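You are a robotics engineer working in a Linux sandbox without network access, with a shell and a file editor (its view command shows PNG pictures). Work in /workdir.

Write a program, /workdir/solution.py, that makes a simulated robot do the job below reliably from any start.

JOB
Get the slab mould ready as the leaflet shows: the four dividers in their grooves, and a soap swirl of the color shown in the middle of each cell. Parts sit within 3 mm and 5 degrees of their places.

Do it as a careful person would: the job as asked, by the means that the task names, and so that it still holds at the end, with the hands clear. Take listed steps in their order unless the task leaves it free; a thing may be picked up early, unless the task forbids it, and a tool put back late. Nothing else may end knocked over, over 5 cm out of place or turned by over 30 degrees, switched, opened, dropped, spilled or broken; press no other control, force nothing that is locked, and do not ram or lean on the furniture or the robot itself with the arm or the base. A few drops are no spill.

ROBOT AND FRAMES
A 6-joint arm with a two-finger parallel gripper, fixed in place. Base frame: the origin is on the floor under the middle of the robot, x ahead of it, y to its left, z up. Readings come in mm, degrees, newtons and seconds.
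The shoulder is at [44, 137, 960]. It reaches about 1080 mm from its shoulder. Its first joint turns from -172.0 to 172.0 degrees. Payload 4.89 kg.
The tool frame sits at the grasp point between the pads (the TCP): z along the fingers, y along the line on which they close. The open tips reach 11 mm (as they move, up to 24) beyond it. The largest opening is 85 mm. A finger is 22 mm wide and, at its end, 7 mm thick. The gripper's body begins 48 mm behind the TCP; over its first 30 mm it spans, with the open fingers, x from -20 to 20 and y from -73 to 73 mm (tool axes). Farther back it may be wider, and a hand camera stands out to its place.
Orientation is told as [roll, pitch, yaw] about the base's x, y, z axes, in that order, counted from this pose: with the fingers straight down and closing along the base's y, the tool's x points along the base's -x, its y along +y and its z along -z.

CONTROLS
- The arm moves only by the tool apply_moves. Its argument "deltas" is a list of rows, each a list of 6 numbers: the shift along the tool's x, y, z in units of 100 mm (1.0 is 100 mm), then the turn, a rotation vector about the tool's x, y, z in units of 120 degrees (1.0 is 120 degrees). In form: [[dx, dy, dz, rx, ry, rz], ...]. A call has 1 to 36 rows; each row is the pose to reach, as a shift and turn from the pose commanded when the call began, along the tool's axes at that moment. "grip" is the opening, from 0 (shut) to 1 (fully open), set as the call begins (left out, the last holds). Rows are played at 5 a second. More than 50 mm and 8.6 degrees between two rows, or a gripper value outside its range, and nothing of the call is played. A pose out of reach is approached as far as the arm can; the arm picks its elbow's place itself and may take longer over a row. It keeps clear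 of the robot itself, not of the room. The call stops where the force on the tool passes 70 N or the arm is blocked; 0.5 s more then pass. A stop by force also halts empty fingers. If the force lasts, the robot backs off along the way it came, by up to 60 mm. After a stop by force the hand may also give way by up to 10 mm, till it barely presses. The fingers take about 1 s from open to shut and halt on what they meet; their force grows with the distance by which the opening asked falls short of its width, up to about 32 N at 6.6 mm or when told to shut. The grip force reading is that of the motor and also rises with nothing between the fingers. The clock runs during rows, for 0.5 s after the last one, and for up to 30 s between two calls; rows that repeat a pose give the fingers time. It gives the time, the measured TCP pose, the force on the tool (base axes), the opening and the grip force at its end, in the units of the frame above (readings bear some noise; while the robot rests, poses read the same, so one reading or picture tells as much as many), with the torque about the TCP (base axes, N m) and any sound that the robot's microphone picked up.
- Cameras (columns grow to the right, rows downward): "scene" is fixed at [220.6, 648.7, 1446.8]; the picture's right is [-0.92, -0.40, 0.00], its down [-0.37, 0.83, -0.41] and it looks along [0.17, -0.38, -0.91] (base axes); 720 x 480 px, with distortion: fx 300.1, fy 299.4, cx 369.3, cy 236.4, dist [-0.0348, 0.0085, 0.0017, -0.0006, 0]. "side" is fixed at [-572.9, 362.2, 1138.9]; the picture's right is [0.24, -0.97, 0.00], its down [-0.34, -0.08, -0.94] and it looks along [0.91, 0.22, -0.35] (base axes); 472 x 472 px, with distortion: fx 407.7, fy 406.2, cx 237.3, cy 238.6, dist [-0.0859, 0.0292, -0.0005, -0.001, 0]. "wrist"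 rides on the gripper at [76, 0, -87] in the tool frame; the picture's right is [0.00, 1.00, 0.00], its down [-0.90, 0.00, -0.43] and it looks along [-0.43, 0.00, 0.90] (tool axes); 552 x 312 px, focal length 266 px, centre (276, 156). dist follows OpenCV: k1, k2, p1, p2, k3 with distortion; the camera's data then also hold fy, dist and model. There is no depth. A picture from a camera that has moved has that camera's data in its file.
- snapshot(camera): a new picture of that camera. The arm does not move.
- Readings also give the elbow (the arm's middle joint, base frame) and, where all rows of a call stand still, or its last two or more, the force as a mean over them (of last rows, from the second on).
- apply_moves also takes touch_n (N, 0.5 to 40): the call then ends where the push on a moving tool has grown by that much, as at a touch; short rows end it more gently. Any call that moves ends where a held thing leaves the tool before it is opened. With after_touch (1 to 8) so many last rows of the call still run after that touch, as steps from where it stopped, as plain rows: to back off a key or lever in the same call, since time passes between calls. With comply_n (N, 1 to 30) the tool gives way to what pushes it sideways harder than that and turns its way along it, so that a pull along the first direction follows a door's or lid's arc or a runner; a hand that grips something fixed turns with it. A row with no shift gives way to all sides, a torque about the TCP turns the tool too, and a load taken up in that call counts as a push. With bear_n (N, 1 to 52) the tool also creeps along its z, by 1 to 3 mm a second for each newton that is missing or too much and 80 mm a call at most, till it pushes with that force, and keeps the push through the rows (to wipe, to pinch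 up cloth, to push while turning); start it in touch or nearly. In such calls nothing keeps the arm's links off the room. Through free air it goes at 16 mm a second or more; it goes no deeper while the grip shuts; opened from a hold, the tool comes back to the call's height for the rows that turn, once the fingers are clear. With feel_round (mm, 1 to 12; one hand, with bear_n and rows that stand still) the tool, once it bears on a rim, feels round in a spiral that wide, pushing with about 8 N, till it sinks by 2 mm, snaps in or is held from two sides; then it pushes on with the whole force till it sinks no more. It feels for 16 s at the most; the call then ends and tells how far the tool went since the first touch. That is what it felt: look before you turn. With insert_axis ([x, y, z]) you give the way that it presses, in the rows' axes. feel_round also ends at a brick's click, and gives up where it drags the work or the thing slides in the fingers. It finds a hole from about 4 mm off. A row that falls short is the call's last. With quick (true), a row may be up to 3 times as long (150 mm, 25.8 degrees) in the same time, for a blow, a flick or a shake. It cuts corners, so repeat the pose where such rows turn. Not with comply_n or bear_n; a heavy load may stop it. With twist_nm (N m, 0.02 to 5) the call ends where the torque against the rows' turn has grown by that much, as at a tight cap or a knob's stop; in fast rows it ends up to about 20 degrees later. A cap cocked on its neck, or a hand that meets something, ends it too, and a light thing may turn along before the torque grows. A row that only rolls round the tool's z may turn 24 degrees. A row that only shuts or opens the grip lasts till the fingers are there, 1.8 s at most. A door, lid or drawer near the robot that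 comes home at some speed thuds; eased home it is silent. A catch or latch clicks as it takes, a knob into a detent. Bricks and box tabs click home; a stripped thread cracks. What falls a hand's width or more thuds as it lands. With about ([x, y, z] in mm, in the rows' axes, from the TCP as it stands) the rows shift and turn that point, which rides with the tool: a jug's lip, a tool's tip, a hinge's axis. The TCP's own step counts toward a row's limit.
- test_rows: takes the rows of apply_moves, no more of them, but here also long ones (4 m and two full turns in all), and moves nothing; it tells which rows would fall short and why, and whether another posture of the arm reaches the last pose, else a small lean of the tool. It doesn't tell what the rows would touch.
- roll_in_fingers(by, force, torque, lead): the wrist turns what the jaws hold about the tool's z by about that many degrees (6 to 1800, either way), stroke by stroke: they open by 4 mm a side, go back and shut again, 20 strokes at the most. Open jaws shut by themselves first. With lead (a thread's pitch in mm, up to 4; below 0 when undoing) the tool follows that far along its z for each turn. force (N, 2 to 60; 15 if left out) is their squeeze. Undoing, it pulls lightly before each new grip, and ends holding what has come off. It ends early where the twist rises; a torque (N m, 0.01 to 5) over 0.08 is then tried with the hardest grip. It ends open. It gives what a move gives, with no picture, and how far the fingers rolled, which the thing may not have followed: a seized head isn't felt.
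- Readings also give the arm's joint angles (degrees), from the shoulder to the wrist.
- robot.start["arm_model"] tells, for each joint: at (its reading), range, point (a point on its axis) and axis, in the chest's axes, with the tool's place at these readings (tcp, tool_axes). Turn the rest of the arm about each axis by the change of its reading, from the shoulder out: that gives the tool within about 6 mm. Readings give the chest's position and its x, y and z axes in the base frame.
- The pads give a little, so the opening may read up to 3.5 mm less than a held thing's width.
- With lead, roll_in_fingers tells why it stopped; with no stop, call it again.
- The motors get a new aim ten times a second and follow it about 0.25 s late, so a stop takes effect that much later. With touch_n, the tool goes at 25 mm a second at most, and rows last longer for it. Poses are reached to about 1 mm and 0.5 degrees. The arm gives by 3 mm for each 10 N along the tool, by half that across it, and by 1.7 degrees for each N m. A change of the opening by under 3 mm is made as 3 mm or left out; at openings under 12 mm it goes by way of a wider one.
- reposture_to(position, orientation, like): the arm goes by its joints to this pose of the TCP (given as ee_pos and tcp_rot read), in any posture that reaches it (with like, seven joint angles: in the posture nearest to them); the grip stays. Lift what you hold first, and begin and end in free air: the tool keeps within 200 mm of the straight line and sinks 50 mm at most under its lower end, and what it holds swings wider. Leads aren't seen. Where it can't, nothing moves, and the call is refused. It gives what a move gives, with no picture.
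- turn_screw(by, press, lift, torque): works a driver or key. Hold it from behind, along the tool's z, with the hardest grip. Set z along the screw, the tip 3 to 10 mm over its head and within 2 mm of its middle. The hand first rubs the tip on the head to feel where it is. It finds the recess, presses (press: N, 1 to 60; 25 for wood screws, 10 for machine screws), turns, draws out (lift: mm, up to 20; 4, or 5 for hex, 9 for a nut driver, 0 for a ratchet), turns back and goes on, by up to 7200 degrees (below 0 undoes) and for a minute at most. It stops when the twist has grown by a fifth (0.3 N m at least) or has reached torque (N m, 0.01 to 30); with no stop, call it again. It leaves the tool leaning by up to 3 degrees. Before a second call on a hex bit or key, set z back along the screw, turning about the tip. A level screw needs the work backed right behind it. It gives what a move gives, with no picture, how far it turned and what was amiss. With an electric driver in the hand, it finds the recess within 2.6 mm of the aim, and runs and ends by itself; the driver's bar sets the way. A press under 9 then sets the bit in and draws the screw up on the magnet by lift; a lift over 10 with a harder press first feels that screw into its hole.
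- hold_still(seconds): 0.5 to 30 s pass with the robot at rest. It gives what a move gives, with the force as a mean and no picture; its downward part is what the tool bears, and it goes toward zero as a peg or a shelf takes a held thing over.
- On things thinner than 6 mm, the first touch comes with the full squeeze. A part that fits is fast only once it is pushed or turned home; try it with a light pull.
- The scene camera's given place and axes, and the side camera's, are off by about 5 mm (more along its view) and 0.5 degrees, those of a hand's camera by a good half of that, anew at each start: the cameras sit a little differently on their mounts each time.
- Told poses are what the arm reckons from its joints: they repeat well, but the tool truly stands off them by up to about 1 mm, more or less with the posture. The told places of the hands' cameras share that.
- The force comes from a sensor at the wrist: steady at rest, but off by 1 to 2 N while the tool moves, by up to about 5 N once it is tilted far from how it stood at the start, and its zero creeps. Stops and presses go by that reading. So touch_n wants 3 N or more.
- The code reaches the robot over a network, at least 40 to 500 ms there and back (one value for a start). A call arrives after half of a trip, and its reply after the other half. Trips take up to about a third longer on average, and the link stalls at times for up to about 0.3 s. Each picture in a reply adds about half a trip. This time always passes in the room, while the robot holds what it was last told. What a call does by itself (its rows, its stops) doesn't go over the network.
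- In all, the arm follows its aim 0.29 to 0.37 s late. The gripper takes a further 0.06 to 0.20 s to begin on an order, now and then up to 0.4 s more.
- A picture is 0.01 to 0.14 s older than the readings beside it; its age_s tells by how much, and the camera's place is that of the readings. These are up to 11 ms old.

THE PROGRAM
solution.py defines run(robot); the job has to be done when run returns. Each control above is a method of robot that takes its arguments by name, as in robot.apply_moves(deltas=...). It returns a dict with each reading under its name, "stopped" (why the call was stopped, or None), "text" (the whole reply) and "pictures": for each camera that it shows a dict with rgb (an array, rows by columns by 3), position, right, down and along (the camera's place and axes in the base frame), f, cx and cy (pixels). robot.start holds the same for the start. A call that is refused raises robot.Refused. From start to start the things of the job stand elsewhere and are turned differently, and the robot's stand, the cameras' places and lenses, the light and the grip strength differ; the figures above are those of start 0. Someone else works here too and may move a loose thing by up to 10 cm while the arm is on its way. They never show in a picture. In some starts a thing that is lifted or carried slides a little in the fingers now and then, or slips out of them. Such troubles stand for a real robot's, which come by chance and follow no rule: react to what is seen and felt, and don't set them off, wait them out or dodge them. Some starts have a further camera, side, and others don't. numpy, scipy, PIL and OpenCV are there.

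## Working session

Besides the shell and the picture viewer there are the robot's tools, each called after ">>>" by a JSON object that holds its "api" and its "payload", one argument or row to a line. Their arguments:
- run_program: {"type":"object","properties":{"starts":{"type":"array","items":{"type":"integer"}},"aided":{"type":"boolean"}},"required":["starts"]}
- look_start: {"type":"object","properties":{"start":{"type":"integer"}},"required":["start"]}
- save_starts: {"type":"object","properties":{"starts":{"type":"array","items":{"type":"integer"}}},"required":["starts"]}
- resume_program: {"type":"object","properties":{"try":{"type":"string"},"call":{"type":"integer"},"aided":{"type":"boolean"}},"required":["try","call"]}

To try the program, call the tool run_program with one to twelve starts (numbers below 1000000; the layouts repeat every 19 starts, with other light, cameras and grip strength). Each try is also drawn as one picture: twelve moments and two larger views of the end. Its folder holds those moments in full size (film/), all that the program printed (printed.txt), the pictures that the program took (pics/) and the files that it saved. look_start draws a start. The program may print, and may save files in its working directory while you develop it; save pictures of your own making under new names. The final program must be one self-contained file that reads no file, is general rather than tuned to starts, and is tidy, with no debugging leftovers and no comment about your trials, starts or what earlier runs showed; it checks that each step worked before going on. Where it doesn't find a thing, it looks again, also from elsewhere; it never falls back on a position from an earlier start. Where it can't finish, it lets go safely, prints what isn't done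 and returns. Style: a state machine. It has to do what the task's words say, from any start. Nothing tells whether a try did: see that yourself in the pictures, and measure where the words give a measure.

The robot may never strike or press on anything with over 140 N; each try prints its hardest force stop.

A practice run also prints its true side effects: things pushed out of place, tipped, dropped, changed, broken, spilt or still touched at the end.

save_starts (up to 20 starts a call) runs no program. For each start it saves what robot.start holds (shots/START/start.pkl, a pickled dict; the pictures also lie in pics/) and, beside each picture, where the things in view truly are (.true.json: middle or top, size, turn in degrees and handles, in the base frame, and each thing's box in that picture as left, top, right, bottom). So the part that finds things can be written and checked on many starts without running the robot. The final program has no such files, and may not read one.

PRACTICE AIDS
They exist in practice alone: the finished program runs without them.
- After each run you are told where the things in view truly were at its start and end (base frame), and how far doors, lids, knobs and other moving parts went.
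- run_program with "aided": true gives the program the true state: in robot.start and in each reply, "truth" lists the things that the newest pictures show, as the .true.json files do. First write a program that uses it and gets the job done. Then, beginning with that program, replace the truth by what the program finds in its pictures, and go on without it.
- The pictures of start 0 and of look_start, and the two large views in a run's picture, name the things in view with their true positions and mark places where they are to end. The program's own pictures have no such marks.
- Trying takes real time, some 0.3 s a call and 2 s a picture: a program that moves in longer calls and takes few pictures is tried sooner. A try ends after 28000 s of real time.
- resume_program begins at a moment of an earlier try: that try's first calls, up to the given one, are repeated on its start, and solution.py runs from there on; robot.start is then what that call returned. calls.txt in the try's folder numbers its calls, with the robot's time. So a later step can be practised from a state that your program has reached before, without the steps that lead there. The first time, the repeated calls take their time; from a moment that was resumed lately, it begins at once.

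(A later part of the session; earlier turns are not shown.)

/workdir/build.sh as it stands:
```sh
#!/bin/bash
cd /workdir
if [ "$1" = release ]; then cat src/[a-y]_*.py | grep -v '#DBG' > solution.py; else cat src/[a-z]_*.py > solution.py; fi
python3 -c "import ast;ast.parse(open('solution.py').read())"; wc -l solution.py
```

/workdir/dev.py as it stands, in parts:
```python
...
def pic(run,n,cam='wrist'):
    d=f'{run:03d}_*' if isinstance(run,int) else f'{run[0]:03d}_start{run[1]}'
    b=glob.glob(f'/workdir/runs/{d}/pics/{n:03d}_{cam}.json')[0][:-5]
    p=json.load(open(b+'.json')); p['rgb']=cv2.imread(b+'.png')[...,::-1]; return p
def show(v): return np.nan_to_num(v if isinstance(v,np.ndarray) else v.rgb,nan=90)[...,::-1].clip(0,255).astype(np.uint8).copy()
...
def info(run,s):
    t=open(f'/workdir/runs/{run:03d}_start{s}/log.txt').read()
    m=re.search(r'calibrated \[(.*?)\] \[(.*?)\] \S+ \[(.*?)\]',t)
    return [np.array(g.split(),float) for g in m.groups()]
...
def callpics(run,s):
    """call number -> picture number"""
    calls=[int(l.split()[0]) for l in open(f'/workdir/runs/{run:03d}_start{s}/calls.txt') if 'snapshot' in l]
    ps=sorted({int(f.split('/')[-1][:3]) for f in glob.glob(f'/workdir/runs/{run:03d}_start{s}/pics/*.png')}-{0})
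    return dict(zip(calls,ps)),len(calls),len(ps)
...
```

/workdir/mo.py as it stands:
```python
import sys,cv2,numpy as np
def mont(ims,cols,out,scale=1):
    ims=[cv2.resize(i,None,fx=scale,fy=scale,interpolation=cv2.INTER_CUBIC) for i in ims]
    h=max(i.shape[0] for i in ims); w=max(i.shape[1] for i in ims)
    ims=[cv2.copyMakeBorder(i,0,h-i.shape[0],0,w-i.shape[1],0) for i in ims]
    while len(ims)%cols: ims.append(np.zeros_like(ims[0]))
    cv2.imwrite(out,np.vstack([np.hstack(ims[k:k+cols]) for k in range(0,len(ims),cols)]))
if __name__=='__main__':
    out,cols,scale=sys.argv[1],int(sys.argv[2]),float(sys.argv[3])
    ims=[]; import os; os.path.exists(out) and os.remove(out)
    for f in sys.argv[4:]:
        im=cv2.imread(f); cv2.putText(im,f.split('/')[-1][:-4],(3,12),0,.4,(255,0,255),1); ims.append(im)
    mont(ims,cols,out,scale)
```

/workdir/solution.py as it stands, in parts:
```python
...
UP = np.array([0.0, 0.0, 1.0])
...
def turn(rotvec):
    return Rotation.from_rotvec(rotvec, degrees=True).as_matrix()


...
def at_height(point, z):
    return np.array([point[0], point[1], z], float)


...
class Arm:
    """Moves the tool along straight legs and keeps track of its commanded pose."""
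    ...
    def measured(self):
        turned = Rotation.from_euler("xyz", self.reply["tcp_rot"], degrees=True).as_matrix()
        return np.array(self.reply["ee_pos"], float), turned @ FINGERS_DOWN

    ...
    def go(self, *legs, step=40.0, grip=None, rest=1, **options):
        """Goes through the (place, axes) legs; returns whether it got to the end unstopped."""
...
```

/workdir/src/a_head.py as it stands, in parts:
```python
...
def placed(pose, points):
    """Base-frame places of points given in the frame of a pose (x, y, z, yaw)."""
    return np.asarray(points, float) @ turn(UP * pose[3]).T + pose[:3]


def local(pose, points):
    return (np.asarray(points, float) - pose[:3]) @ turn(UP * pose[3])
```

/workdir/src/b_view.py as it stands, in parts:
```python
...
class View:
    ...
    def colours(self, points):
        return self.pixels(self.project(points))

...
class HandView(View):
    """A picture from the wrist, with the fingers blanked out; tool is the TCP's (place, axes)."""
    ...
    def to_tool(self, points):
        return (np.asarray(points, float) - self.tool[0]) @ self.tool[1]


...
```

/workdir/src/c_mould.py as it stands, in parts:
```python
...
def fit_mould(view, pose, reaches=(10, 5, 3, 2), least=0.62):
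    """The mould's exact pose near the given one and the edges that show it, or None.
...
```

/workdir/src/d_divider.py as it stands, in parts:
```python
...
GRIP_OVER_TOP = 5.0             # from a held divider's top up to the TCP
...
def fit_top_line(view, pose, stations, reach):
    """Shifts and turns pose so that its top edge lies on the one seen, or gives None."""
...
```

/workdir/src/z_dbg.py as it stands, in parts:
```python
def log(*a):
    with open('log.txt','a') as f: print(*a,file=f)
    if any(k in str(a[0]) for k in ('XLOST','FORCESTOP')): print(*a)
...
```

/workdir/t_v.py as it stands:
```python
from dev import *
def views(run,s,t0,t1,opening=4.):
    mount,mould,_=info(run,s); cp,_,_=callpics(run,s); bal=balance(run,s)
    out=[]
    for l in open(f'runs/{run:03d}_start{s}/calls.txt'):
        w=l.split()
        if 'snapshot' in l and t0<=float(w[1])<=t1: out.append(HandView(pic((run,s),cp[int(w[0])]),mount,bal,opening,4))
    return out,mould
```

>>> {"api": "resume_program", "payload": {
  "try": "033_start30",
  "call": 84,
  "aided": true
}}

```text
start 30: the program ran to its end; ended at 182 s after 7 calls; force stops 0; side effects: sm long0 is still touched; sm cross1 is still touched; picture: runs/034_start30/film.png
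truly, at the start (base frame, mm): slab mould middle [296.0, 682.0, 758.0], turned -83.0 degrees; long divider middle [9.0, 680.0, 766.0], turned 75.0 degrees; short divider middle [-88.0, 706.0, 766.0], turned 75.0 degrees; long divider middle [57.0, 668.0, 766.0], turned 75.0 degrees; short divider middle [-39.0, 693.0, 766.0], turned 75.0 degrees; red soap swirl middle [480.0, 572.0, 757.0], turned -99.0 degrees; yellow soap swirl middle [466.0, 638.0, 757.0], turned 121.0 degrees; green soap swirl middle [501.0, 721.0, 757.0], turned -5.0 degrees; yellow soap swirl middle [559.0, 628.0, 757.0], turned 42.0 degrees; green soap swirl middle [573.0, 709.0, 757.0], turned 89.0 degrees; red soap swirl middle [545.0, 555.0, 757.0], turned 136.0 degrees; green soap swirl middle [634.0, 699.0, 757.0], turned -177.0 degrees; red soap swirl middle [612.0, 545.0, 757.0], turned -130.0 degrees; yellow soap swirl middle [628.0, 623.0, 757.0], turned -83.0 degrees; swirl board middle [558.0, 632.0, 743.0], turned -9.0 degrees
truly, at the end (base frame, mm): slab mould middle [296.0, 682.0, 758.0], turned -83.0 degrees; long divider middle [266.0, 679.0, 771.0], turned 97.0 degrees; short divider middle [-88.0, 706.0, 766.0], turned 75.0 degrees; long divider middle [325.0, 686.0, 771.0], turned 97.0 degrees; short divider middle [292.0, 719.0, 790.0], turned 7.0 degrees; red soap swirl middle [480.0, 572.0, 757.0], turned -99.0 degrees; yellow soap swirl middle [466.0, 638.0, 757.0], turned 121.0 degrees; green soap swirl middle [501.0, 721.0, 757.0], turned -5.0 degrees; yellow soap swirl middle [559.0, 628.0, 757.0], turned 42.0 degrees; green soap swirl middle [573.0, 709.0, 757.0], turned 89.0 degrees; red soap swirl middle [545.0, 555.0, 757.0], turned 136.0 degrees; green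 soap swirl middle [634.0, 699.0, 757.0], turned -177.0 degrees; red soap swirl middle [612.0, 545.0, 757.0], turned -130.0 degrees; yellow soap swirl middle [628.0, 623.0, 757.0], turned -83.0 degrees; slab mould leaflet middle [342.0, 1001.0, 873.0], turned 3.0 degrees; divider board middle [-15.0, 687.0, 749.0], turned -15.0 degrees
{'name': 'slab mould', 'centre': [296.0, 682.0, 758.0], 'size': [246.0, 204.0, 37.0], 'yaw': -83.0, 'tilt': 0, 'foot_top_z': [740.0, 777.0]}
{'name': 'long divider', 'centre': [266.0, 678.0, 771.0], 'size': [226.0, 4.0, 40.0], 'yaw': 97.0, 'tilt': 0, 'foot_top_z': [751.0, 791.0]}
{'name': 'short divider', 'centre': [-88.0, 706.0, 766.0], 'size': [184.0, 4.0, 40.0], 'yaw': 75.0, 'tilt': 0, 'foot_top_z': [746.0, 786.0]}
{'name': 'long divider', 'centre': [325.0, 686.0, 771.0], 'size': [226.0, 4.0, 40.0], 'yaw': 97.0, 'tilt': 0, 'foot_top_z': [751.0, 791.0]}
{'name': 'short divider', 'centre': [292.0, 718.0, 790.0], 'size': [184.0, 4.0, 40.0], 'yaw': 7.0, 'tilt': 0, 'foot_top_z': [770.0, 811.0]}
{'name': 'slab mould leaflet', 'centre': [342.0, 1001.0, 873.0], 'size': [420.0, 193.0, 265.0], 'yaw': 3.0, 'tilt': 0, 'foot_top_z': [740.0, 1005.0]}
{'name': 'divider board', 'centre': [-15.0, 687.0, 749.0], 'size': [220.0, 260.0, 18.0], 'yaw': -15.0, 'tilt': 0, 'foot_top_z': [740.0, 758.0]}
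[273. 716. 815.] [[-0.992 -0.124  0.002]
 [-0.124  0.992 -0.002]
 [-0.002 -0.002 -1.   ]] [-0.5  0.5  0.1]
0 [0. 0. 0.] [-0.6 -1.5  6. ] [-0.04, 0.05, -0.03] None
1 [-0.7  0.3  0.1] [ 0.4 -0.6  5.8] [-0.11, 0.02, -0.04] None
-1 [0.1 0.4 0.2] [-2.9 -0.9  6. ] [-0.07, 0.06, -0.03] None
2 [-1.2  0.3  0.1] [ 1.5 -1.3  4.3] [-0.01, -0.05, 0.01] None
-2 [0.2 0.5 0.1] [-5.5 -0.6  6.6] [-0.09, 0.07, -0.01] None
{'name': 'slab mould', 'centre': [296.0, 682.0, 758.0], 'size': [246.0, 204.0, 37.0], 'yaw': -83.0, 'tilt': 0, 'foot_top_z': [740.0, 777.0]}
{'name': 'long divider', 'centre': [266.0, 679.0, 771.0], 'size': [226.0, 4.0, 40.0], 'yaw': 97.0, 'tilt': 0, 'foot_top_z': [751.0, 791.0]}
{'name': 'short divider', 'centre': [-88.0, 706.0, 766.0], 'size': [184.0, 4.0, 40.0], 'yaw': 75.0, 'tilt': 0, 'foot_top_z': [746.0, 786.0]}
{'name': 'long divider', 'centre': [325.0, 686.0, 771.0], 'size': [226.0, 4.0, 40.0], 'yaw': 97.0, 'tilt': 0, 'foot_top_z': [751.0, 791.0]}
{'name': 'short divider', 'centre': [292.0, 719.0, 790.0], 'size': [184.0, 4.0, 40.0], 'yaw': 7.0, 'tilt': 0, 'foot_top_z': [770.0, 810.0]}
{'name': 'slab mould leaflet', 'centre': [342.0, 1001.0, 873.0], 'size': [420.0, 193.0, 265.0], 'yaw': 3.0, 'tilt': 0, 'foot_top_z': [740.0, 1005.0]}
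{'name': 'divider board', 'centre': [-15.0, 687.0, 749.0], 'size': [220.0, 260.0, 18.0], 'yaw': -15.0, 'tilt': 0, 'foot_top_z': [740.0, 758.0]}
```

```bash
cd /workdir && cat > x_notch.py <<'EOF'

def run(robot):
    arm = Arm(robot)
    along, across = arm.axes[:, 0], arm.axes[:, 1]
    p0 = arm.place.copy()
    for b in (0, 1, -1, 2, -2, 3, -3):
        arm.go((at_height(p0 + b * across, arm.measured()[0][2]), arm.axes), rest=3, bear_n=6.0)
        print(b, (arm.measured()[0] - p0).round(2), arm.force, arm.reply['torque'], arm.reply['stopped'])
        if arm.measured()[0][2] < p0[2] - 5: break
    r = robot.snapshot(camera="wrist")
    for t in r.get('truth', []):
        if 'divider' in t['name']: print(t)
EOF
./build.sh; cat x_notch.py >> solution.py
```

```text
2094 solution.py
```

>>> {"api": "resume_program", "payload": {
  "try": "033_start30",
  "call": 84,
  "aided": true
}}

```text
start 30: the program ran to its end; ended at 186 s after 8 calls; force stops 0; side effects: sm long0 is still touched; sm cross1 is still touched; picture: runs/035_start30/film.png
truly, at the start (base frame, mm): slab mould middle [296.0, 682.0, 758.0], turned -83.0 degrees; long divider middle [9.0, 680.0, 766.0], turned 75.0 degrees; short divider middle [-88.0, 706.0, 766.0], turned 75.0 degrees; long divider middle [57.0, 668.0, 766.0], turned 75.0 degrees; short divider middle [-39.0, 693.0, 766.0], turned 75.0 degrees; red soap swirl middle [480.0, 572.0, 757.0], turned -99.0 degrees; yellow soap swirl middle [466.0, 638.0, 757.0], turned 121.0 degrees; green soap swirl middle [501.0, 721.0, 757.0], turned -5.0 degrees; yellow soap swirl middle [559.0, 628.0, 757.0], turned 42.0 degrees; green soap swirl middle [573.0, 709.0, 757.0], turned 89.0 degrees; red soap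 swirl middle [545.0, 555.0, 757.0], turned 136.0 degrees; green soap swirl middle [634.0, 699.0, 757.0], turned -177.0 degrees; red soap swirl middle [612.0, 545.0, 757.0], turned -130.0 degrees; yellow soap swirl middle [628.0, 623.0, 757.0], turned -83.0 degrees; swirl board middle [558.0, 632.0, 743.0], turned -9.0 degrees
truly, at the end (base frame, mm): slab mould middle [296.0, 682.0, 758.0], turned -83.0 degrees; long divider middle [266.0, 678.0, 771.0], turned 97.0 degrees; short divider middle [-88.0, 706.0, 766.0], turned 75.0 degrees; long divider middle [325.0, 685.0, 771.0], turned 97.0 degrees; short divider middle [292.0, 718.0, 790.0], turned 7.0 degrees; red soap swirl middle [480.0, 572.0, 757.0], turned -99.0 degrees; yellow soap swirl middle [466.0, 638.0, 757.0], turned 121.0 degrees; green soap swirl middle [501.0, 721.0, 757.0], turned -5.0 degrees; yellow soap swirl middle [559.0, 628.0, 757.0], turned 42.0 degrees; green soap swirl middle [573.0, 709.0, 757.0], turned 89.0 degrees; red soap swirl middle [545.0, 555.0, 757.0], turned 136.0 degrees; green soap swirl middle [634.0, 699.0, 757.0], turned -177.0 degrees; red soap swirl middle [612.0, 545.0, 757.0], turned -130.0 degrees; yellow soap swirl middle [628.0, 623.0, 757.0], turned -83.0 degrees; slab mould leaflet middle [342.0, 1001.0, 873.0], turned 3.0 degrees; divider board middle [-15.0, 687.0, 749.0], turned -15.0 degrees
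0 [0. 0. 0.] [-0.9 -1.6  6. ] [-0.02, 0.02, -0.02] None
1 [-0.1  1.1  0.1] [-0.9 -2.6  5.8] [-0.03, 0.1, -0.04] None
-1 [-0.4 -0.2  0.1] [0.3 2.8 5.7] [-0.03, 0.08, -0.03] None
2 [-0.1  1.1  0.2] [-1.1 -3.7  6. ] [-0.12, 0.05, -0.06] None
-2 [ 0.  -0.3  0.2] [-1.4  5.1  4.7] [0.01, 0.0, -0.04] None
3 [-0.2  1.3  0.2] [-0.3 -5.7  6. ] [-0.2, -0.02, -0.02] None
-3 [-0.1 -0.6  0.2] [-0.9  6.5  4.4] [0.18, 0.01, -0.06] None
{'name': 'long divider', 'centre': [266.0, 678.0, 771.0], 'size': [226.0, 4.0, 40.0], 'yaw': 97.0, 'tilt': 0, 'foot_top_z': [751.0, 791.0]}
{'name': 'short divider', 'centre': [-88.0, 706.0, 766.0], 'size': [184.0, 4.0, 40.0], 'yaw': 75.0, 'tilt': 0, 'foot_top_z': [746.0, 786.0]}
{'name': 'long divider', 'centre': [325.0, 685.0, 771.0], 'size': [226.0, 4.0, 40.0], 'yaw': 97.0, 'tilt': 0, 'foot_top_z': [751.0, 791.0]}
{'name': 'short divider', 'centre': [292.0, 718.0, 790.0], 'size': [184.0, 4.0, 40.0], 'yaw': 7.0, 'tilt': 1, 'foot_top_z': [770.0, 810.0]}
{'name': 'divider board', 'centre': [-15.0, 687.0, 749.0], 'size': [220.0, 260.0, 18.0], 'yaw': -15.0, 'tilt': 0, 'foot_top_z': [740.0, 758.0]}
```

```bash
cd /workdir && cat > t_n.py <<'EOF'
from t_v import *
run,s,t=int(sys.argv[1]),int(sys.argv[2]),float(sys.argv[3])
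(v,*_),m=views(run,s,t-.5,t+1.5,float(sys.argv[4]))
m=fit_mould(v,m)[0]; print(m)
ims=[]
for side in (1,-1):
    pose=np.r_[placed(m,(0,side*30,14)),m[3]]
    f=fit_top_line(v,pose,np.r_[np.arange(-105,-45,1.5),np.arange(-30,30,1.5),np.arange(45,105,1.5)],3)
    print(side,None if f is None else (local(m,f[:3]),f[3]-m[3]))
    row=[]
    for u in (-113,-37,37,113):
        g=np.arange(-8,8.01,0.05); X,Y=np.meshgrid(g,g)
        pts=placed(m,np.c_[u+X.ravel(),side*30+Y.ravel(),np.full(X.size,14.)])
        im=show(v.colours(pts).reshape(len(g),len(g),3))
        for k in (-2.5,2.5) if abs(u)<50 else (0,): 
            x=int((k+8)*20); cv2.line(im,(x,0),(x,320),(0,255,0),1)
        for k in (-2,2): 
            x=int((k+8)*20); cv2.line(im,(0,x),(320,x),(0,255,255),1)
        row.append(im)
    ims.append(np.hstack(row))
cv2.imwrite('v/show.png',np.vstack(ims))
EOF
grep -n snapshot runs/033_start30/calls.txt | sed -n 18,32p; python3 t_n.py 33 30 131 16
```

```text
46:46 91.3 s snapshot
49:49 97.7 s snapshot
54:54 107.8 s snapshot
57:57 112.6 s snapshot
63:63 131.5 s snapshot
65:65 135.2 s snapshot
67:67 137.7 s snapshot
70:70 144.0 s snapshot
75:75 154.4 s snapshot
78:78 159.1 s snapshot
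80:80 161.4 s snapshot
82:82 163.7 s snapshot
87:87 178.3 s snapshot
91:91 191.0 s snapshot
97:97 201.8 s snapshot
[295.69 681.25 776.85 -82.95]
1 (array([ 0.  , 29.28, 14.  ]), np.float64(0.07885068675720674))
-1 (array([ -0.  , -30.37,  14.  ]), np.float64(0.1288530003883892))
```

View /workdir/v/show.png

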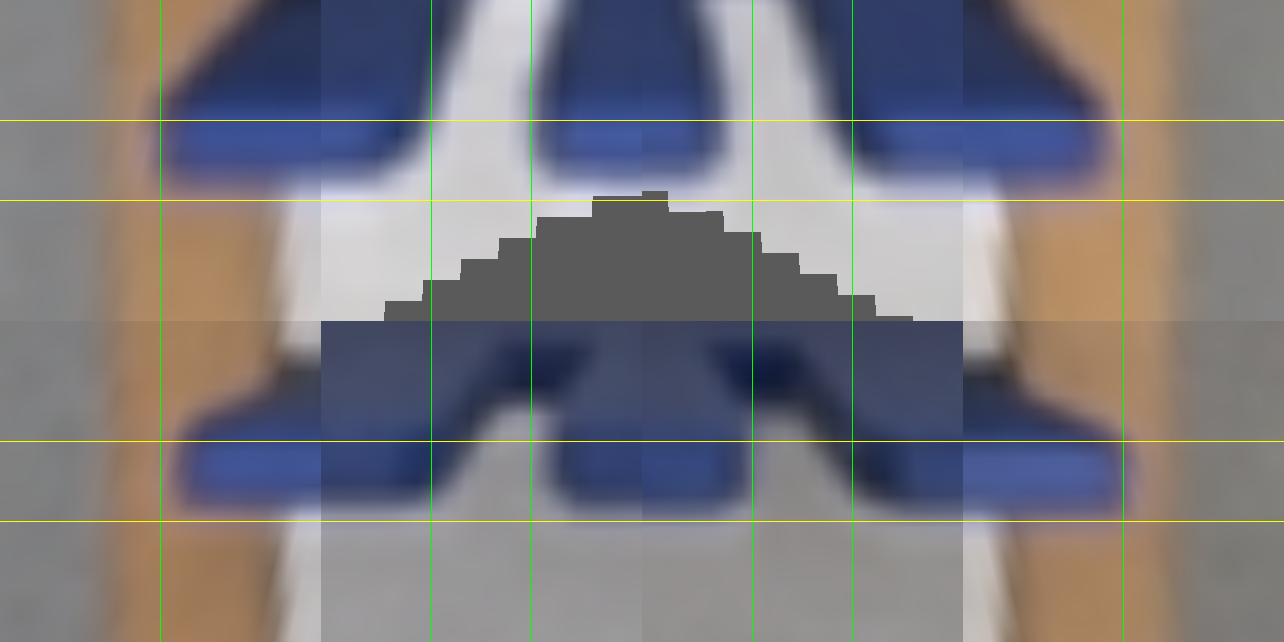

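```bash
cd /workdir && cat > x_notch.py <<'EOF'

def run(robot):
    arm = Arm(robot)
    along, across, axes = arm.axes[:, 0], arm.axes[:, 1], arm.axes
    p0 = arm.place.copy()
    for pitch in (2, -2, 0):
        tilted = turn(across * pitch) @ axes
        arm.go((p0 + 3 * UP, axes), (p0 + 3 * UP, tilted))
        for a, b in ((0, 0), (0, 2), (0, -2), (1.5, 0), (-1.5, 0), (0, 2), (0, -2), (0, 0)):
            arm.go((at_height(p0 + a * along + b * across, arm.measured()[0][2]), tilted), rest=2, bear_n=5.0)
            print(pitch, a, b, (arm.measured()[0] - p0).round(2), arm.force, arm.reply['torque'], arm.reply['stopped'])
            if arm.measured()[0][2] < p0[2] - 6: break
        r = robot.snapshot(camera="wrist")
        for t in r.get('truth', []):
            if 'divider' in t['name'] and t['centre'][0] > 200: print(t)
        if arm.measured()[0][2] < p0[2] - 6: break
EOF
./build.sh; cat x_notch.py >> solution.py
```

```text
2094 solution.py
```

>>> {"api": "resume_program", "payload": {
  "try": "033_start30",
  "call": 84,
  "aided": true
}}

```text
start 30: the program ran to its end; ended at 217 s after 30 calls; force stops 0; side effects: sm long0 is still touched; sm cross1 is still touched; picture: runs/036_start30/film.png
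truly, at the start (base frame, mm): slab mould middle [296.0, 682.0, 758.0], turned -83.0 degrees; long divider middle [9.0, 680.0, 766.0], turned 75.0 degrees; short divider middle [-88.0, 706.0, 766.0], turned 75.0 degrees; long divider middle [57.0, 668.0, 766.0], turned 75.0 degrees; short divider middle [-39.0, 693.0, 766.0], turned 75.0 degrees; red soap swirl middle [480.0, 572.0, 757.0], turned -99.0 degrees; yellow soap swirl middle [466.0, 638.0, 757.0], turned 121.0 degrees; green soap swirl middle [501.0, 721.0, 757.0], turned -5.0 degrees; yellow soap swirl middle [559.0, 628.0, 757.0], turned 42.0 degrees; green soap swirl middle [573.0, 709.0, 757.0], turned 89.0 degrees; red soap swirl middle [545.0, 555.0, 757.0], turned 136.0 degrees; green soap swirl middle [634.0, 699.0, 757.0], turned -177.0 degrees; red soap swirl middle [612.0, 545.0, 757.0], turned -130.0 degrees; yellow soap swirl middle [628.0, 623.0, 757.0], turned -83.0 degrees; swirl board middle [558.0, 632.0, 743.0], turned -9.0 degrees
truly, at the end (base frame, mm): slab mould middle [296.0, 682.0, 758.0], turned -83.0 degrees; long divider middle [266.0, 678.0, 771.0], turned 97.0 degrees; short divider middle [-88.0, 706.0, 766.0], turned 75.0 degrees; long divider middle [325.0, 686.0, 771.0], turned 97.0 degrees; short divider middle [291.0, 718.0, 790.0], turned 7.0 degrees; red soap swirl middle [480.0, 572.0, 757.0], turned -99.0 degrees; yellow soap swirl middle [466.0, 638.0, 757.0], turned 121.0 degrees; green soap swirl middle [501.0, 721.0, 757.0], turned -5.0 degrees; yellow soap swirl middle [559.0, 628.0, 757.0], turned 42.0 degrees; green soap swirl middle [573.0, 709.0, 757.0], turned 89.0 degrees; red soap swirl middle [545.0, 555.0, 757.0], turned 136.0 degrees; green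 soap swirl middle [634.0, 699.0, 757.0], turned -177.0 degrees; red soap swirl middle [612.0, 545.0, 757.0], turned -130.0 degrees; yellow soap swirl middle [628.0, 623.0, 757.0], turned -83.0 degrees; slab mould leaflet middle [342.0, 1001.0, 873.0], turned 3.0 degrees; divider board middle [-15.0, 687.0, 749.0], turned -15.0 degrees
 -0.1] [ 0.7 -1.5  5.5] [-0.14, 0.0, -0.04] None
2 0 -2 [-0.3 -0.4 -0.1] [-0.4  4.4  4.8] [0.05, 0.01, -0.05] None
2 0 0 [ 0.1 -0.1 -0.2] [-0.1 -0.6  5.3] [-0.1, 0.05, -0.04] None
{'name': 'long divider', 'centre': [266.0, 678.0, 771.0], 'size': [226.0, 4.0, 40.0], 'yaw': 97.0, 'tilt': 1, 'foot_top_z': [751.0, 791.0]}
{'name': 'long divider', 'centre': [325.0, 686.0, 771.0], 'size': [226.0, 4.0, 40.0], 'yaw': 97.0, 'tilt': 0, 'foot_top_z': [751.0, 791.0]}
{'name': 'short divider', 'centre': [291.0, 718.0, 789.0], 'size': [184.0, 4.0, 40.0], 'yaw': 7.0, 'tilt': 2, 'foot_top_z': [767.0, 812.0]}
-2 0 0 [-1.1  0.   0.6] [-1.8 -1.8  6. ] [0.0, 0.1, -0.01] None
-2 0 2 [-1.   1.   0.6] [-2.  -3.4  4.5] [-0.05, 0.06, -0.05] None
-2 0 -2 [-0.9 -0.8  0.7] [-2.9  4.7  3.8] [0.14, 0.07, -0.1] None
-2 1.5 0 [-1.  -0.4  0.6] [-0.1 -0.8  4.8] [-0.06, 0.02, -0.08] None
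-2 -1.5 0 [-0.8 -0.4  0.6] [-6.5 -1.1  5.6] [-0.02, 0.03, -0.09] None
-2 0 2 [-1.1  0.9  0.7] [-1.9 -3.   4. ] [-0.1, 0.07, -0.08] None
-2 0 -2 [-0.8 -0.6  0.6] [-3.2  4.   4.2] [0.02, 0.02, -0.11] None
-2 0 0 [-0.9 -0.4  0.5] [-2.1 -0.8  5.4] [-0.05, 0.05, -0.09] None
{'name': 'long divider', 'centre': [266.0, 678.0, 771.0], 'size': [226.0, 4.0, 40.0], 'yaw': 97.0, 'tilt': 0, 'foot_top_z': [751.0, 791.0]}
{'name': 'long divider', 'centre': [325.0, 685.0, 771.0], 'size': [226.0, 4.0, 40.0], 'yaw': 97.0, 'tilt': 0, 'foot_top_z': [751.0, 791.0]}
{'name': 'short divider', 'centre': [292.0, 718.0, 792.0], 'size': [184.0, 4.0, 40.0], 'yaw': 7.0, 'tilt': 2, 'foot_top_z': [768.0, 816.0]}
0 0 0 [-0.5 -0.1  0.1] [-0.2  0.1  4.6] [-0.07, 0.01, 0.0] None
0 0 2 [-0.4  1.   0.1] [-0.2 -2.2  4.8] [-0.07, 0.03, 0.02] None
0 0 -2 [-0.8 -0.5  0.2] [-0.3  4.7  3.9] [0.08, -0.05, -0.01] None
0 1.5 0 [-0.9 -0.3  0.2] [ 1.6 -0.5  6.4] [-0.05, 0.0, 0.02] None
0 -1.5 0 [-0.1 -0.3  0. ] [-2.9  0.1  4.9] [-0.03, 0.02, 0.0] None
0 0 2 [-0.3  1.   0.1] [ 0.1 -3.4  4.8] [-0.1, 0.03, 0.02] None
0 0 -2 [-0.5 -0.6  0.2] [-1.7  5.   3.3] [0.12, 0.01, -0.01] None
0 0 0 [-0.5 -0.4  0.1] [ 0.  -0.2  4.1] [-0.03, 0.07, 0.01] None
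{'name': 'long divider', 'centre': [266.0, 678.0, 771.0], 'size': [226.0, 4.0, 40.0], 'yaw': 97.0, 'tilt': 0, 'foot_top_z': [751.0, 791.0]}
{'name': 'long divider', 'centre': [325.0, 686.0, 771.0], 'size': [226.0, 4.0, 40.0], 'yaw': 97.0, 'tilt': 0, 'foot_top_z': [751.0, 791.0]}
{'name': 'short divider', 'centre': [291.0, 718.0, 790.0], 'size': [184.0, 4.0, 40.0], 'yaw': 7.0, 'tilt': 0, 'foot_top_z': [770.0, 811.0]}
```

```bash
cd /workdir && ls runs/034_start30/pics runs/036_start30/pics | tail -30; python3 - <<'EOF'
import cv2,glob,numpy as np
f=sorted(glob.glob('runs/034_start30/pics/*wrist.png'))
print(f[-2:])
a=cv2.imread(f[-2]); b=cv2.imread('runs/033_start30/pics/082_wrist.png') if glob.glob('runs/033_start30/pics/082_wrist.png') else a
c=lambda i:cv2.resize(i[90:200,216:336],None,fx=6,fy=6,interpolation=cv2.INTER_CUBIC)
g=lambda i:(255*(i/255.)**0.6).astype(np.uint8)
cv2.imwrite('v/show.png',np.vstack([cv2.resize(a,(1440,814)),np.hstack([g(c(a)),g(c(b))])]))
EOF
```

```text
runs/034_start30/pics:
111_wrist.json
111_wrist.png
118_wrist.json
118_wrist.png

runs/036_start30/pics:
121_wrist.json
121_wrist.png
133_wrist.json
133_wrist.png
144_wrist.json
144_wrist.png
['runs/034_start30/pics/111_wrist.png', 'runs/034_start30/pics/118_wrist.png']
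```

View /workdir/v/show.png

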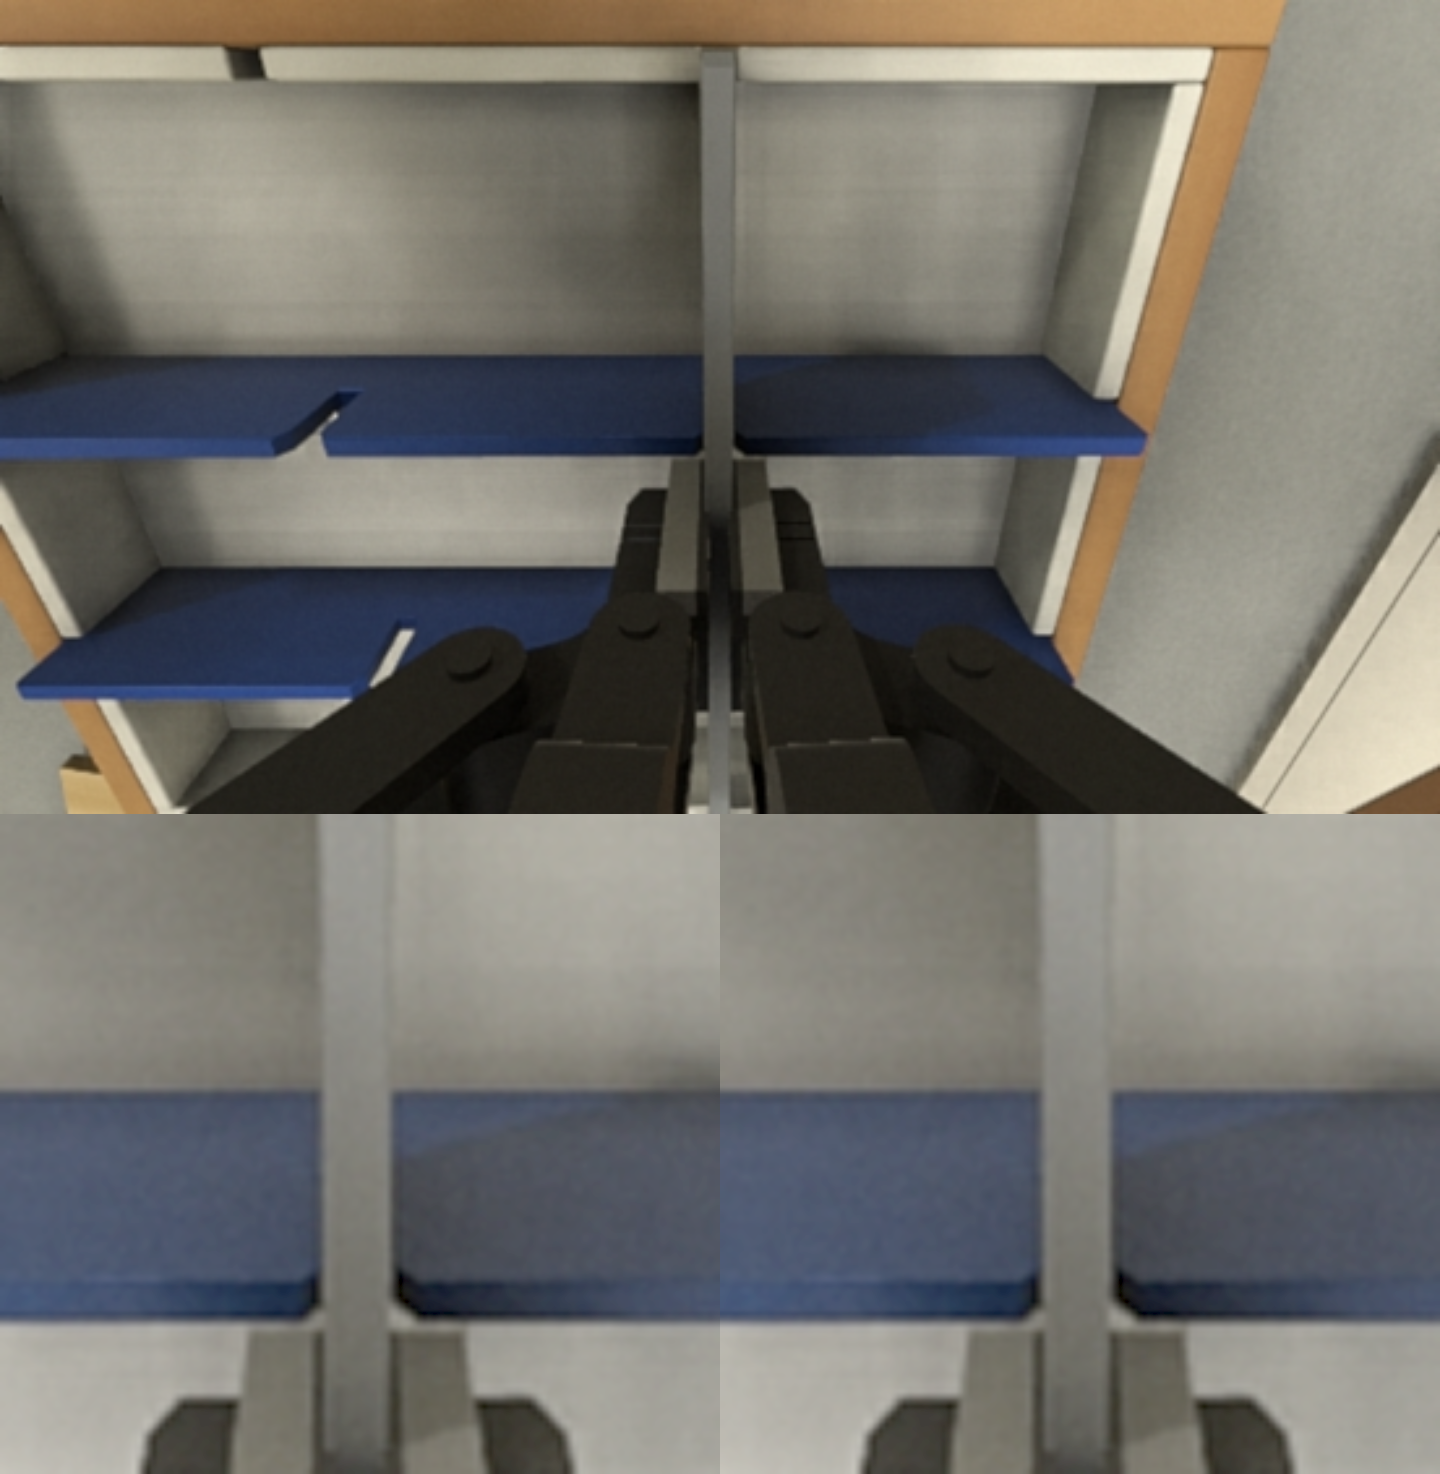

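```bash
cd /workdir && for f in runs/033*/log.txt; do echo $f $(grep from_end $f) $(grep "seat depth" $f | awk '{printf "%s ",$3}'); done; cat > t_fe.py <<'EOF'
from dev import *
out=[]
for f in sorted(glob.glob('runs/0[123]*/log.txt')):
    run,s=map(int,re.findall(r'(\d+)_start(\d+)',f)[0])
    try:
        mount,_,_=info(run,s); cp,_,_=callpics(run,s)
        v=HandView(pic((run,s),cp[min(cp)]),mount,np.ones(3,np.float32),85.,16)
        camera = v.to_tool(v.origin)
        ray = v.axes @ (0.0, -v.middle[1] / v.focal[1], 1.0) @ v.tool[1]
        out.append((s,round(camera[0] + ray[0] / ray[2] * (GRIP_OVER_TOP - camera[2]),1)))
    except Exception as e: pass
d=dict(out); print(sorted(d.items(),key=lambda t:t[1]))
EOF
python3 t_fe.py; sed -n 355,405p src/g_job.py; cat src/b_view.py
```

```text
runs/033_start30/log.txt from_end 73.17140245364186 -0.0 0.2 19.1 19.6 19.7 19.3 18.8 19.6 19.5 19.4 20.0 18.7 19.1 19.0 19.8
runs/033_start37/log.txt from_end 77.08510508205183 0.2 0.3 -0.4 0.1
runs/033_start38/log.txt from_end 77.80202082441902 0.0 -0.0 0.1 -0.0
runs/033_start39/log.txt from_end 79.0 1.0 12.6 -0.3 -0.1 0.3
runs/033_start40/log.txt from_end 78.07523143422196 0.2 0.0 0.1 0.3
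runs/033_start41/log.txt from_end 79.0 -0.2 -0.4 0.1 -0.1
runs/033_start42/log.txt from_end 79.0 0.1 0.2 -0.1 0.0
runs/033_start43/log.txt from_end 77.52196484721613 -0.2 0.2 -0.0 -0.0
runs/033_start44/log.txt from_end 78.00711374329357 0.3 -0.0 -0.1 -0.0
runs/033_start45/log.txt from_end 79.0 -0.1 0.1 -0.0 0.4
runs/033_start46/log.txt from_end 79.0 0.2 0.1 -0.2 0.0
runs/033_start47/log.txt from_end 74.97457545368474 17.6 0.2 -0.4 0.2 2.2
[(30, np.float64(78.7)), (25, np.float64(80.1)), (47, np.float64(80.5)), (12, np.float64(80.8)), (14, np.float64(81.2)), (31, np.float64(81.9)), (32, np.float64(81.9)), (29, np.float64(82.2)), (37, np.float64(82.6)), (36, np.float64(82.7)), (20, np.float64(82.8)), (43, np.float64(83.0)), (38, np.float64(83.3)), (10, np.float64(83.5)), (4, np.float64(83.5)), (44, np.float64(83.5)), (40, np.float64(83.6)), (8, np.float64(83.8)), (18, np.float64(83.9)), (2, np.float64(83.9)), (28, np.float64(84.0)), (33, np.float64(84.4)), (7, np.float64(84.5)), (11, np.float64(84.6)), (0, np.float64(84.6)), (13, np.float64(84.7)), (27, np.float64(85.3)), (16, np.float64(85.5)), (9, np.float64(85.5)), (39, np.float64(85.5)), (3, np.float64(85.8)), (46, np.float64(85.8)), (42, np.float64(86.1)), (5, np.float64(86.7)), (17, np.float64(86.8)), (45, np.float64(87.2)), (1, np.float64(87.7)), (26, np.float64(87.9)), (41, np.float64(88.3)), (34, np.float64(89.3)), (15, np.float64(89.8)), (35, np.float64(91.6))]
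                return self.carry_divider
            held = fit_held_divider(view, kind, self.held_top)
            if held is None:
                return self.regrip_divider
            goal = self.slot_pose(self.slot)
            spin = round(2 * wrap(goal[3] - held[3], 180)) / 2
            foot = held[:3] + TALL * view.tool[1][:, 2]
            shift = goal[:3] - view.tool[0] - turn(spin * UP) @ (foot - view.tool[0])
            steps = [at_height(np.floor(shift) + (i, j, 0), 0.0) for i in (0, 1) for j in (0, 1)]
            step = min(steps, key=lambda s: np.hypot(*((s - shift) @ turn(UP * goal[3]))[:2] * (1, 2)))
            log('  error',local(goal,foot)[:2].round(2),round(wrap(goal[3]-held[3],180),2),step,spin,view.to_tool(held[:3]).round(2),dbg(self,'divider'))  #DBG
            if not spin and not step.any():
                break
            arm.go((arm.place + step, turn(spin * UP) @ arm.axes), rest=2)
        return self.seat_divider

    def seat_divider(self):
        """Wiggles the divider into its grooves and lowers it until it stands on the floor."""
        arm = self.arm
        start = at_height(arm.place, RIM + TALL + self.held_top[2])
        along, across = arm.axes[:, 0], arm.axes[:, 1]
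        legs = [(start + 1.2 * (a * along + b * across) - (1 + 0.6 * k) * UP, arm.axes)
                for k, a in enumerate((0, 1, -1, 0, 1, -1)) for b in (1, 1, -1, -1)]
        if arm.go(*legs, (start - 5.0 * UP, arm.axes), touch_n=16.0):
            arm.go((start - (RIM - FLOOR + 4.0) * UP, arm.axes), step=2.0, touch_n=8.0)
        proud = arm.place[2] - start[2] + RIM - FLOOR
        log('  seat depth',round(proud,1),arm.force,arm.opening)  #DBG
        if not self.holds(THICK):
            return self.recover
        if abs(proud) > 2.5:
            arm.go((at_height(arm.place, CARRY + 20.0), arm.axes), step=6.0, touch_n=15.0)
            return self.regrip_divider
        arm.set_grip(16.0)
        arm.shift(40.0 * UP, step=15.0)
        return self.inspect

    def regrip_divider(self):
        """Stands the held divider on the mould's wall, which levels it, and takes it anew."""
        kind, arm = self.slot.kind, self.arm
        self.count("taking a divider anew", 12)
        wall = np.sign(self.slot.place[:2]) * np.add(WALL_HALF, WALL / 2)
        for _ in range(2):
            stand = self.slot_pose(Slot(kind, (*wall, TALL), self.slot.yaw))
            axes = turn(UP * stand[3]) @ self.held.axes.T
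            grip = stand[:3] - axes @ self.held_top
            arm.go((at_height(arm.place, grip[2] + 60.0), arm.axes), (grip + 60.0 * UP, axes), step=20.0)
            before = self.mould
            if not self.track_mould(self.look()) or gap(before, self.mould) < 1:
                break
        arm.go((grip - 15.0 * UP, axes), step=2.0, touch_n=9.0)
        log('  stood',(arm.place-grip).round(1))  #DBG

# ---------------------------------------------------------------- pictures

class View:
    """A picture with its camera model; mount is a correction (shift, turn) of the told pose."""

    def __init__(self, picture, mount=np.zeros(6)):
        self.rgb = np.array(picture["rgb"], np.float32)
        axes = np.stack([picture["right"], picture["down"], picture["along"]], 1)
        self.told = np.array(picture["position"], float), Rotation.from_matrix(axes).as_matrix()
        self.focal = np.array([picture["f"], picture.get("fy", picture["f"])], float)
        self.middle = np.array([picture["cx"], picture["cy"]], float) - 0.5
        self.dist = np.array(picture.get("dist", np.zeros(5)), float)
        self.remount(mount)

    def remount(self, mount):
        origin, axes = self.told
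        self.origin, self.axes = origin + axes @ mount[:3], axes @ turn(mount[3:])

    def project(self, points):
        d = (points - self.origin) @ self.axes
        depth = np.maximum(d[..., 2], 1e-3)
        x, y = np.clip(d[..., 0] / depth, -3, 3), np.clip(d[..., 1] / depth, -3, 3)
        if self.dist.any():
            k1, k2, p1, p2, k3 = self.dist
            r = np.minimum(x * x + y * y, 3.5)
            gain = 1 + r * (k1 + r * (k2 + r * k3))
            x, y = (x * gain + 2 * p1 * x * y + p2 * (r + 2 * x * x),
                    y * gain + p1 * (r + 2 * y * y) + 2 * p2 * x * y)
        return np.stack([x, y], -1) * self.focal + self.middle

    def pixels(self, uv):
        """Colours at picture places; NaN outside the picture and on the hand."""
        return np.stack([map_coordinates(self.rgb[..., k], [uv[..., 1], uv[..., 0]],
                                         order=1, cval=np.nan) for k in range(3)], -1)

    def colours(self, points):
        return self.pixels(self.project(points))

    def plan(self, centre, reach, step):
        """The level plane through centre as a picture, with the place of each of its pixels."""
        ticks = np.arange(-int(reach / step), int(reach / step) + 1) * step
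        x, y = np.meshgrid(ticks, ticks)
        places = np.stack([x, y, np.zeros_like(x)], -1) + centre
        uv = self.project(places).astype(np.float32)
        image = cv2.remap(self.rgb, uv[..., 0], uv[..., 1], cv2.INTER_LINEAR,
                          borderMode=cv2.BORDER_CONSTANT, borderValue=(np.nan,) * 3)
        return image, places


class HandView(View):
    """A picture from the wrist, with the fingers blanked out; tool is the TCP's (place, axes)."""

    CAMERA_PLACE = np.array([76.5, 0.0, -86.9])
    CAMERA_AXES = np.array([[0.0, -0.9028, -0.4301], [1.0, 0.0, 0.0], [0.0, -0.4301, 0.9028]])
    # Outline of a finger and its links in pixels from its tip, outward and down: shut and open.
    OUTLINE = np.array([[(0, 0), (14, 0), (31, 10), (38, 56), (52, 66), (92, 62), (220, 150),
                         (0, 150), (0, 40)],
                        [(0, 0), (21, 0), (51, 12), (76, 41), (99, 72), (150, 79), (245, 150),
                         (40, 150), (-3, 36)]], float)

    def __init__(self, picture, mount, balance, opening, margin):
        super().__init__(picture, mount)
        self.rgb *= balance
        axes = self.told[1] @ self.CAMERA_AXES.T
        self.tool = self.told[0] - axes @ self.CAMERA_PLACE, axes
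        share = np.clip(opening / FULL_OPENING, 0, 1)
        outline = (1 - share) * self.OUTLINE[0] + share * self.OUTLINE[1]
        hand = np.zeros(self.rgb.shape[:2], np.uint8)
        for side in (-1, 1):
            tip = self.project(self.from_tool([11.0, side * opening / 2, tip_depth(opening) - 2]))
            cv2.fillPoly(hand, [np.round(tip + outline * [side, 1]).astype(np.int32)], 1)
        self.rgb[cv2.dilate(hand, disc(margin)) > 0] = np.nan

    def from_tool(self, points):
        return np.asarray(points, float) @ self.tool[1].T + self.tool[0]

    def to_tool(self, points):
        return (np.asarray(points, float) - self.tool[0]) @ self.tool[1]


def tip_depth(opening):
    """How far the fingertips reach beyond the TCP."""
    return 24.0 - 13.0 * (opening / FULL_OPENING) ** 3


def disc(radius):
    return cv2.getStructuringElement(cv2.MORPH_ELLIPSE, (2 * radius + 1,) * 2)


def tints(rgb):
    """Warmth (red over blue) and redness (red over green); neither depends on brightness."""
    r, g, b = np.moveaxis(np.log(np.maximum(rgb, 0) + 4.0), -1, 0)
    return r - b, r - g


def find_outlines(view, centre, reach, half, flanks, step=3.0, count=1):
    """Rectangles whose outline is wood-coloured against flanks, given as (mm outward, weight).

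    Returns (score, pose) pairs, best first."""
    image, _ = view.plan(centre, reach * 1.2, step)
    warmth = tints(image)[0]
    mid = warmth.shape[0] // 2
    best, best_yaw = np.full(warmth.shape, -9.0, np.float32), np.zeros(warmth.shape)

    def turned(values, yaw, border):
        matrix = cv2.getRotationMatrix2D((mid, mid), yaw, 1.0)
        return cv2.warpAffine(values, matrix, values.shape, borderValue=border)

    for yaw in np.arange(0.0, 180.0, 3.0):
        level = turned(warmth, yaw, np.nan)
        sides = []
        for axis in (0, 1):
            span = 2 * int(half[1 - axis] / step) + 1
            for sign in (-1, 1):
                contrast = sum(weight * np.nan_to_num(np.clip(
                    level - np.roll(level, -sign * round(out / step), 1 - axis), -0.35, 0.35))
                    for out, weight in flanks) / 0.35
                along = cv2.blur(contrast, (1, span) if axis == 0 else (span, 1))
                sides.append(np.roll(along, -sign * round(half[axis] / step), 1 - axis))
        score = turned(0.7 * np.mean(sides, 0) + 0.3 * np.min(sides, 0), -yaw, -9.0)
        best_yaw[score > best] = yaw
        best = np.maximum(best, score)
    found = []
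    for _ in range(count):
        row, col = np.unravel_index(best.argmax(), best.shape)
        place = centre + step * np.array([col - mid, row - mid, 0.0])
        found.append((float(best[row, col]), np.r_[place, best_yaw[row, col]]))
        cv2.circle(best, (int(col), int(row)), int(150 / step), -9.0, -1)
    return found


def find_mould(view, centre, reach, count=1):
    """Rough poses of things at the height of centre that look like the mould's rim, best first."""
    half = [h + WALL / 2 for h in WALL_HALF]
    found = find_outlines(view, centre[:3], reach, half, ((-9.0, 0.7), (12.0, 0.3)), count=count)
    return [(score, pose) for score, pose in found if score > 0.3]


def find_boards(view, centre, reach):
    """Rough poses of the board with the dividers and the one with the swirls, by name."""
    half = [h - 6.0 for h in BOARD_HALF]
    boards = {}
    for score, pose in find_outlines(view, at_height(centre, BOARD), reach, half,
                                     ((12.0, 1.0),), count=4):
        if score < 0.3:
            break
        image = view.plan(at_height(pose, BOARD + 12.0), 105.0, 2.0)[0]
        warmth, redness = (t[np.isfinite(t)] for t in tints(image))
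        if warmth.size < 2000:
            continue
        blue = np.percentile(warmth, 75) - np.percentile(warmth, 2)
        green, red = np.abs(np.percentile(redness, [1, 99]) - np.median(redness))
        if red > 0.42 and green > 0.28:
            boards.setdefault("swirls", pose)
        elif blue > 0.64 and green < 0.42:
            boards.setdefault("dividers", pose)
    return boards
```

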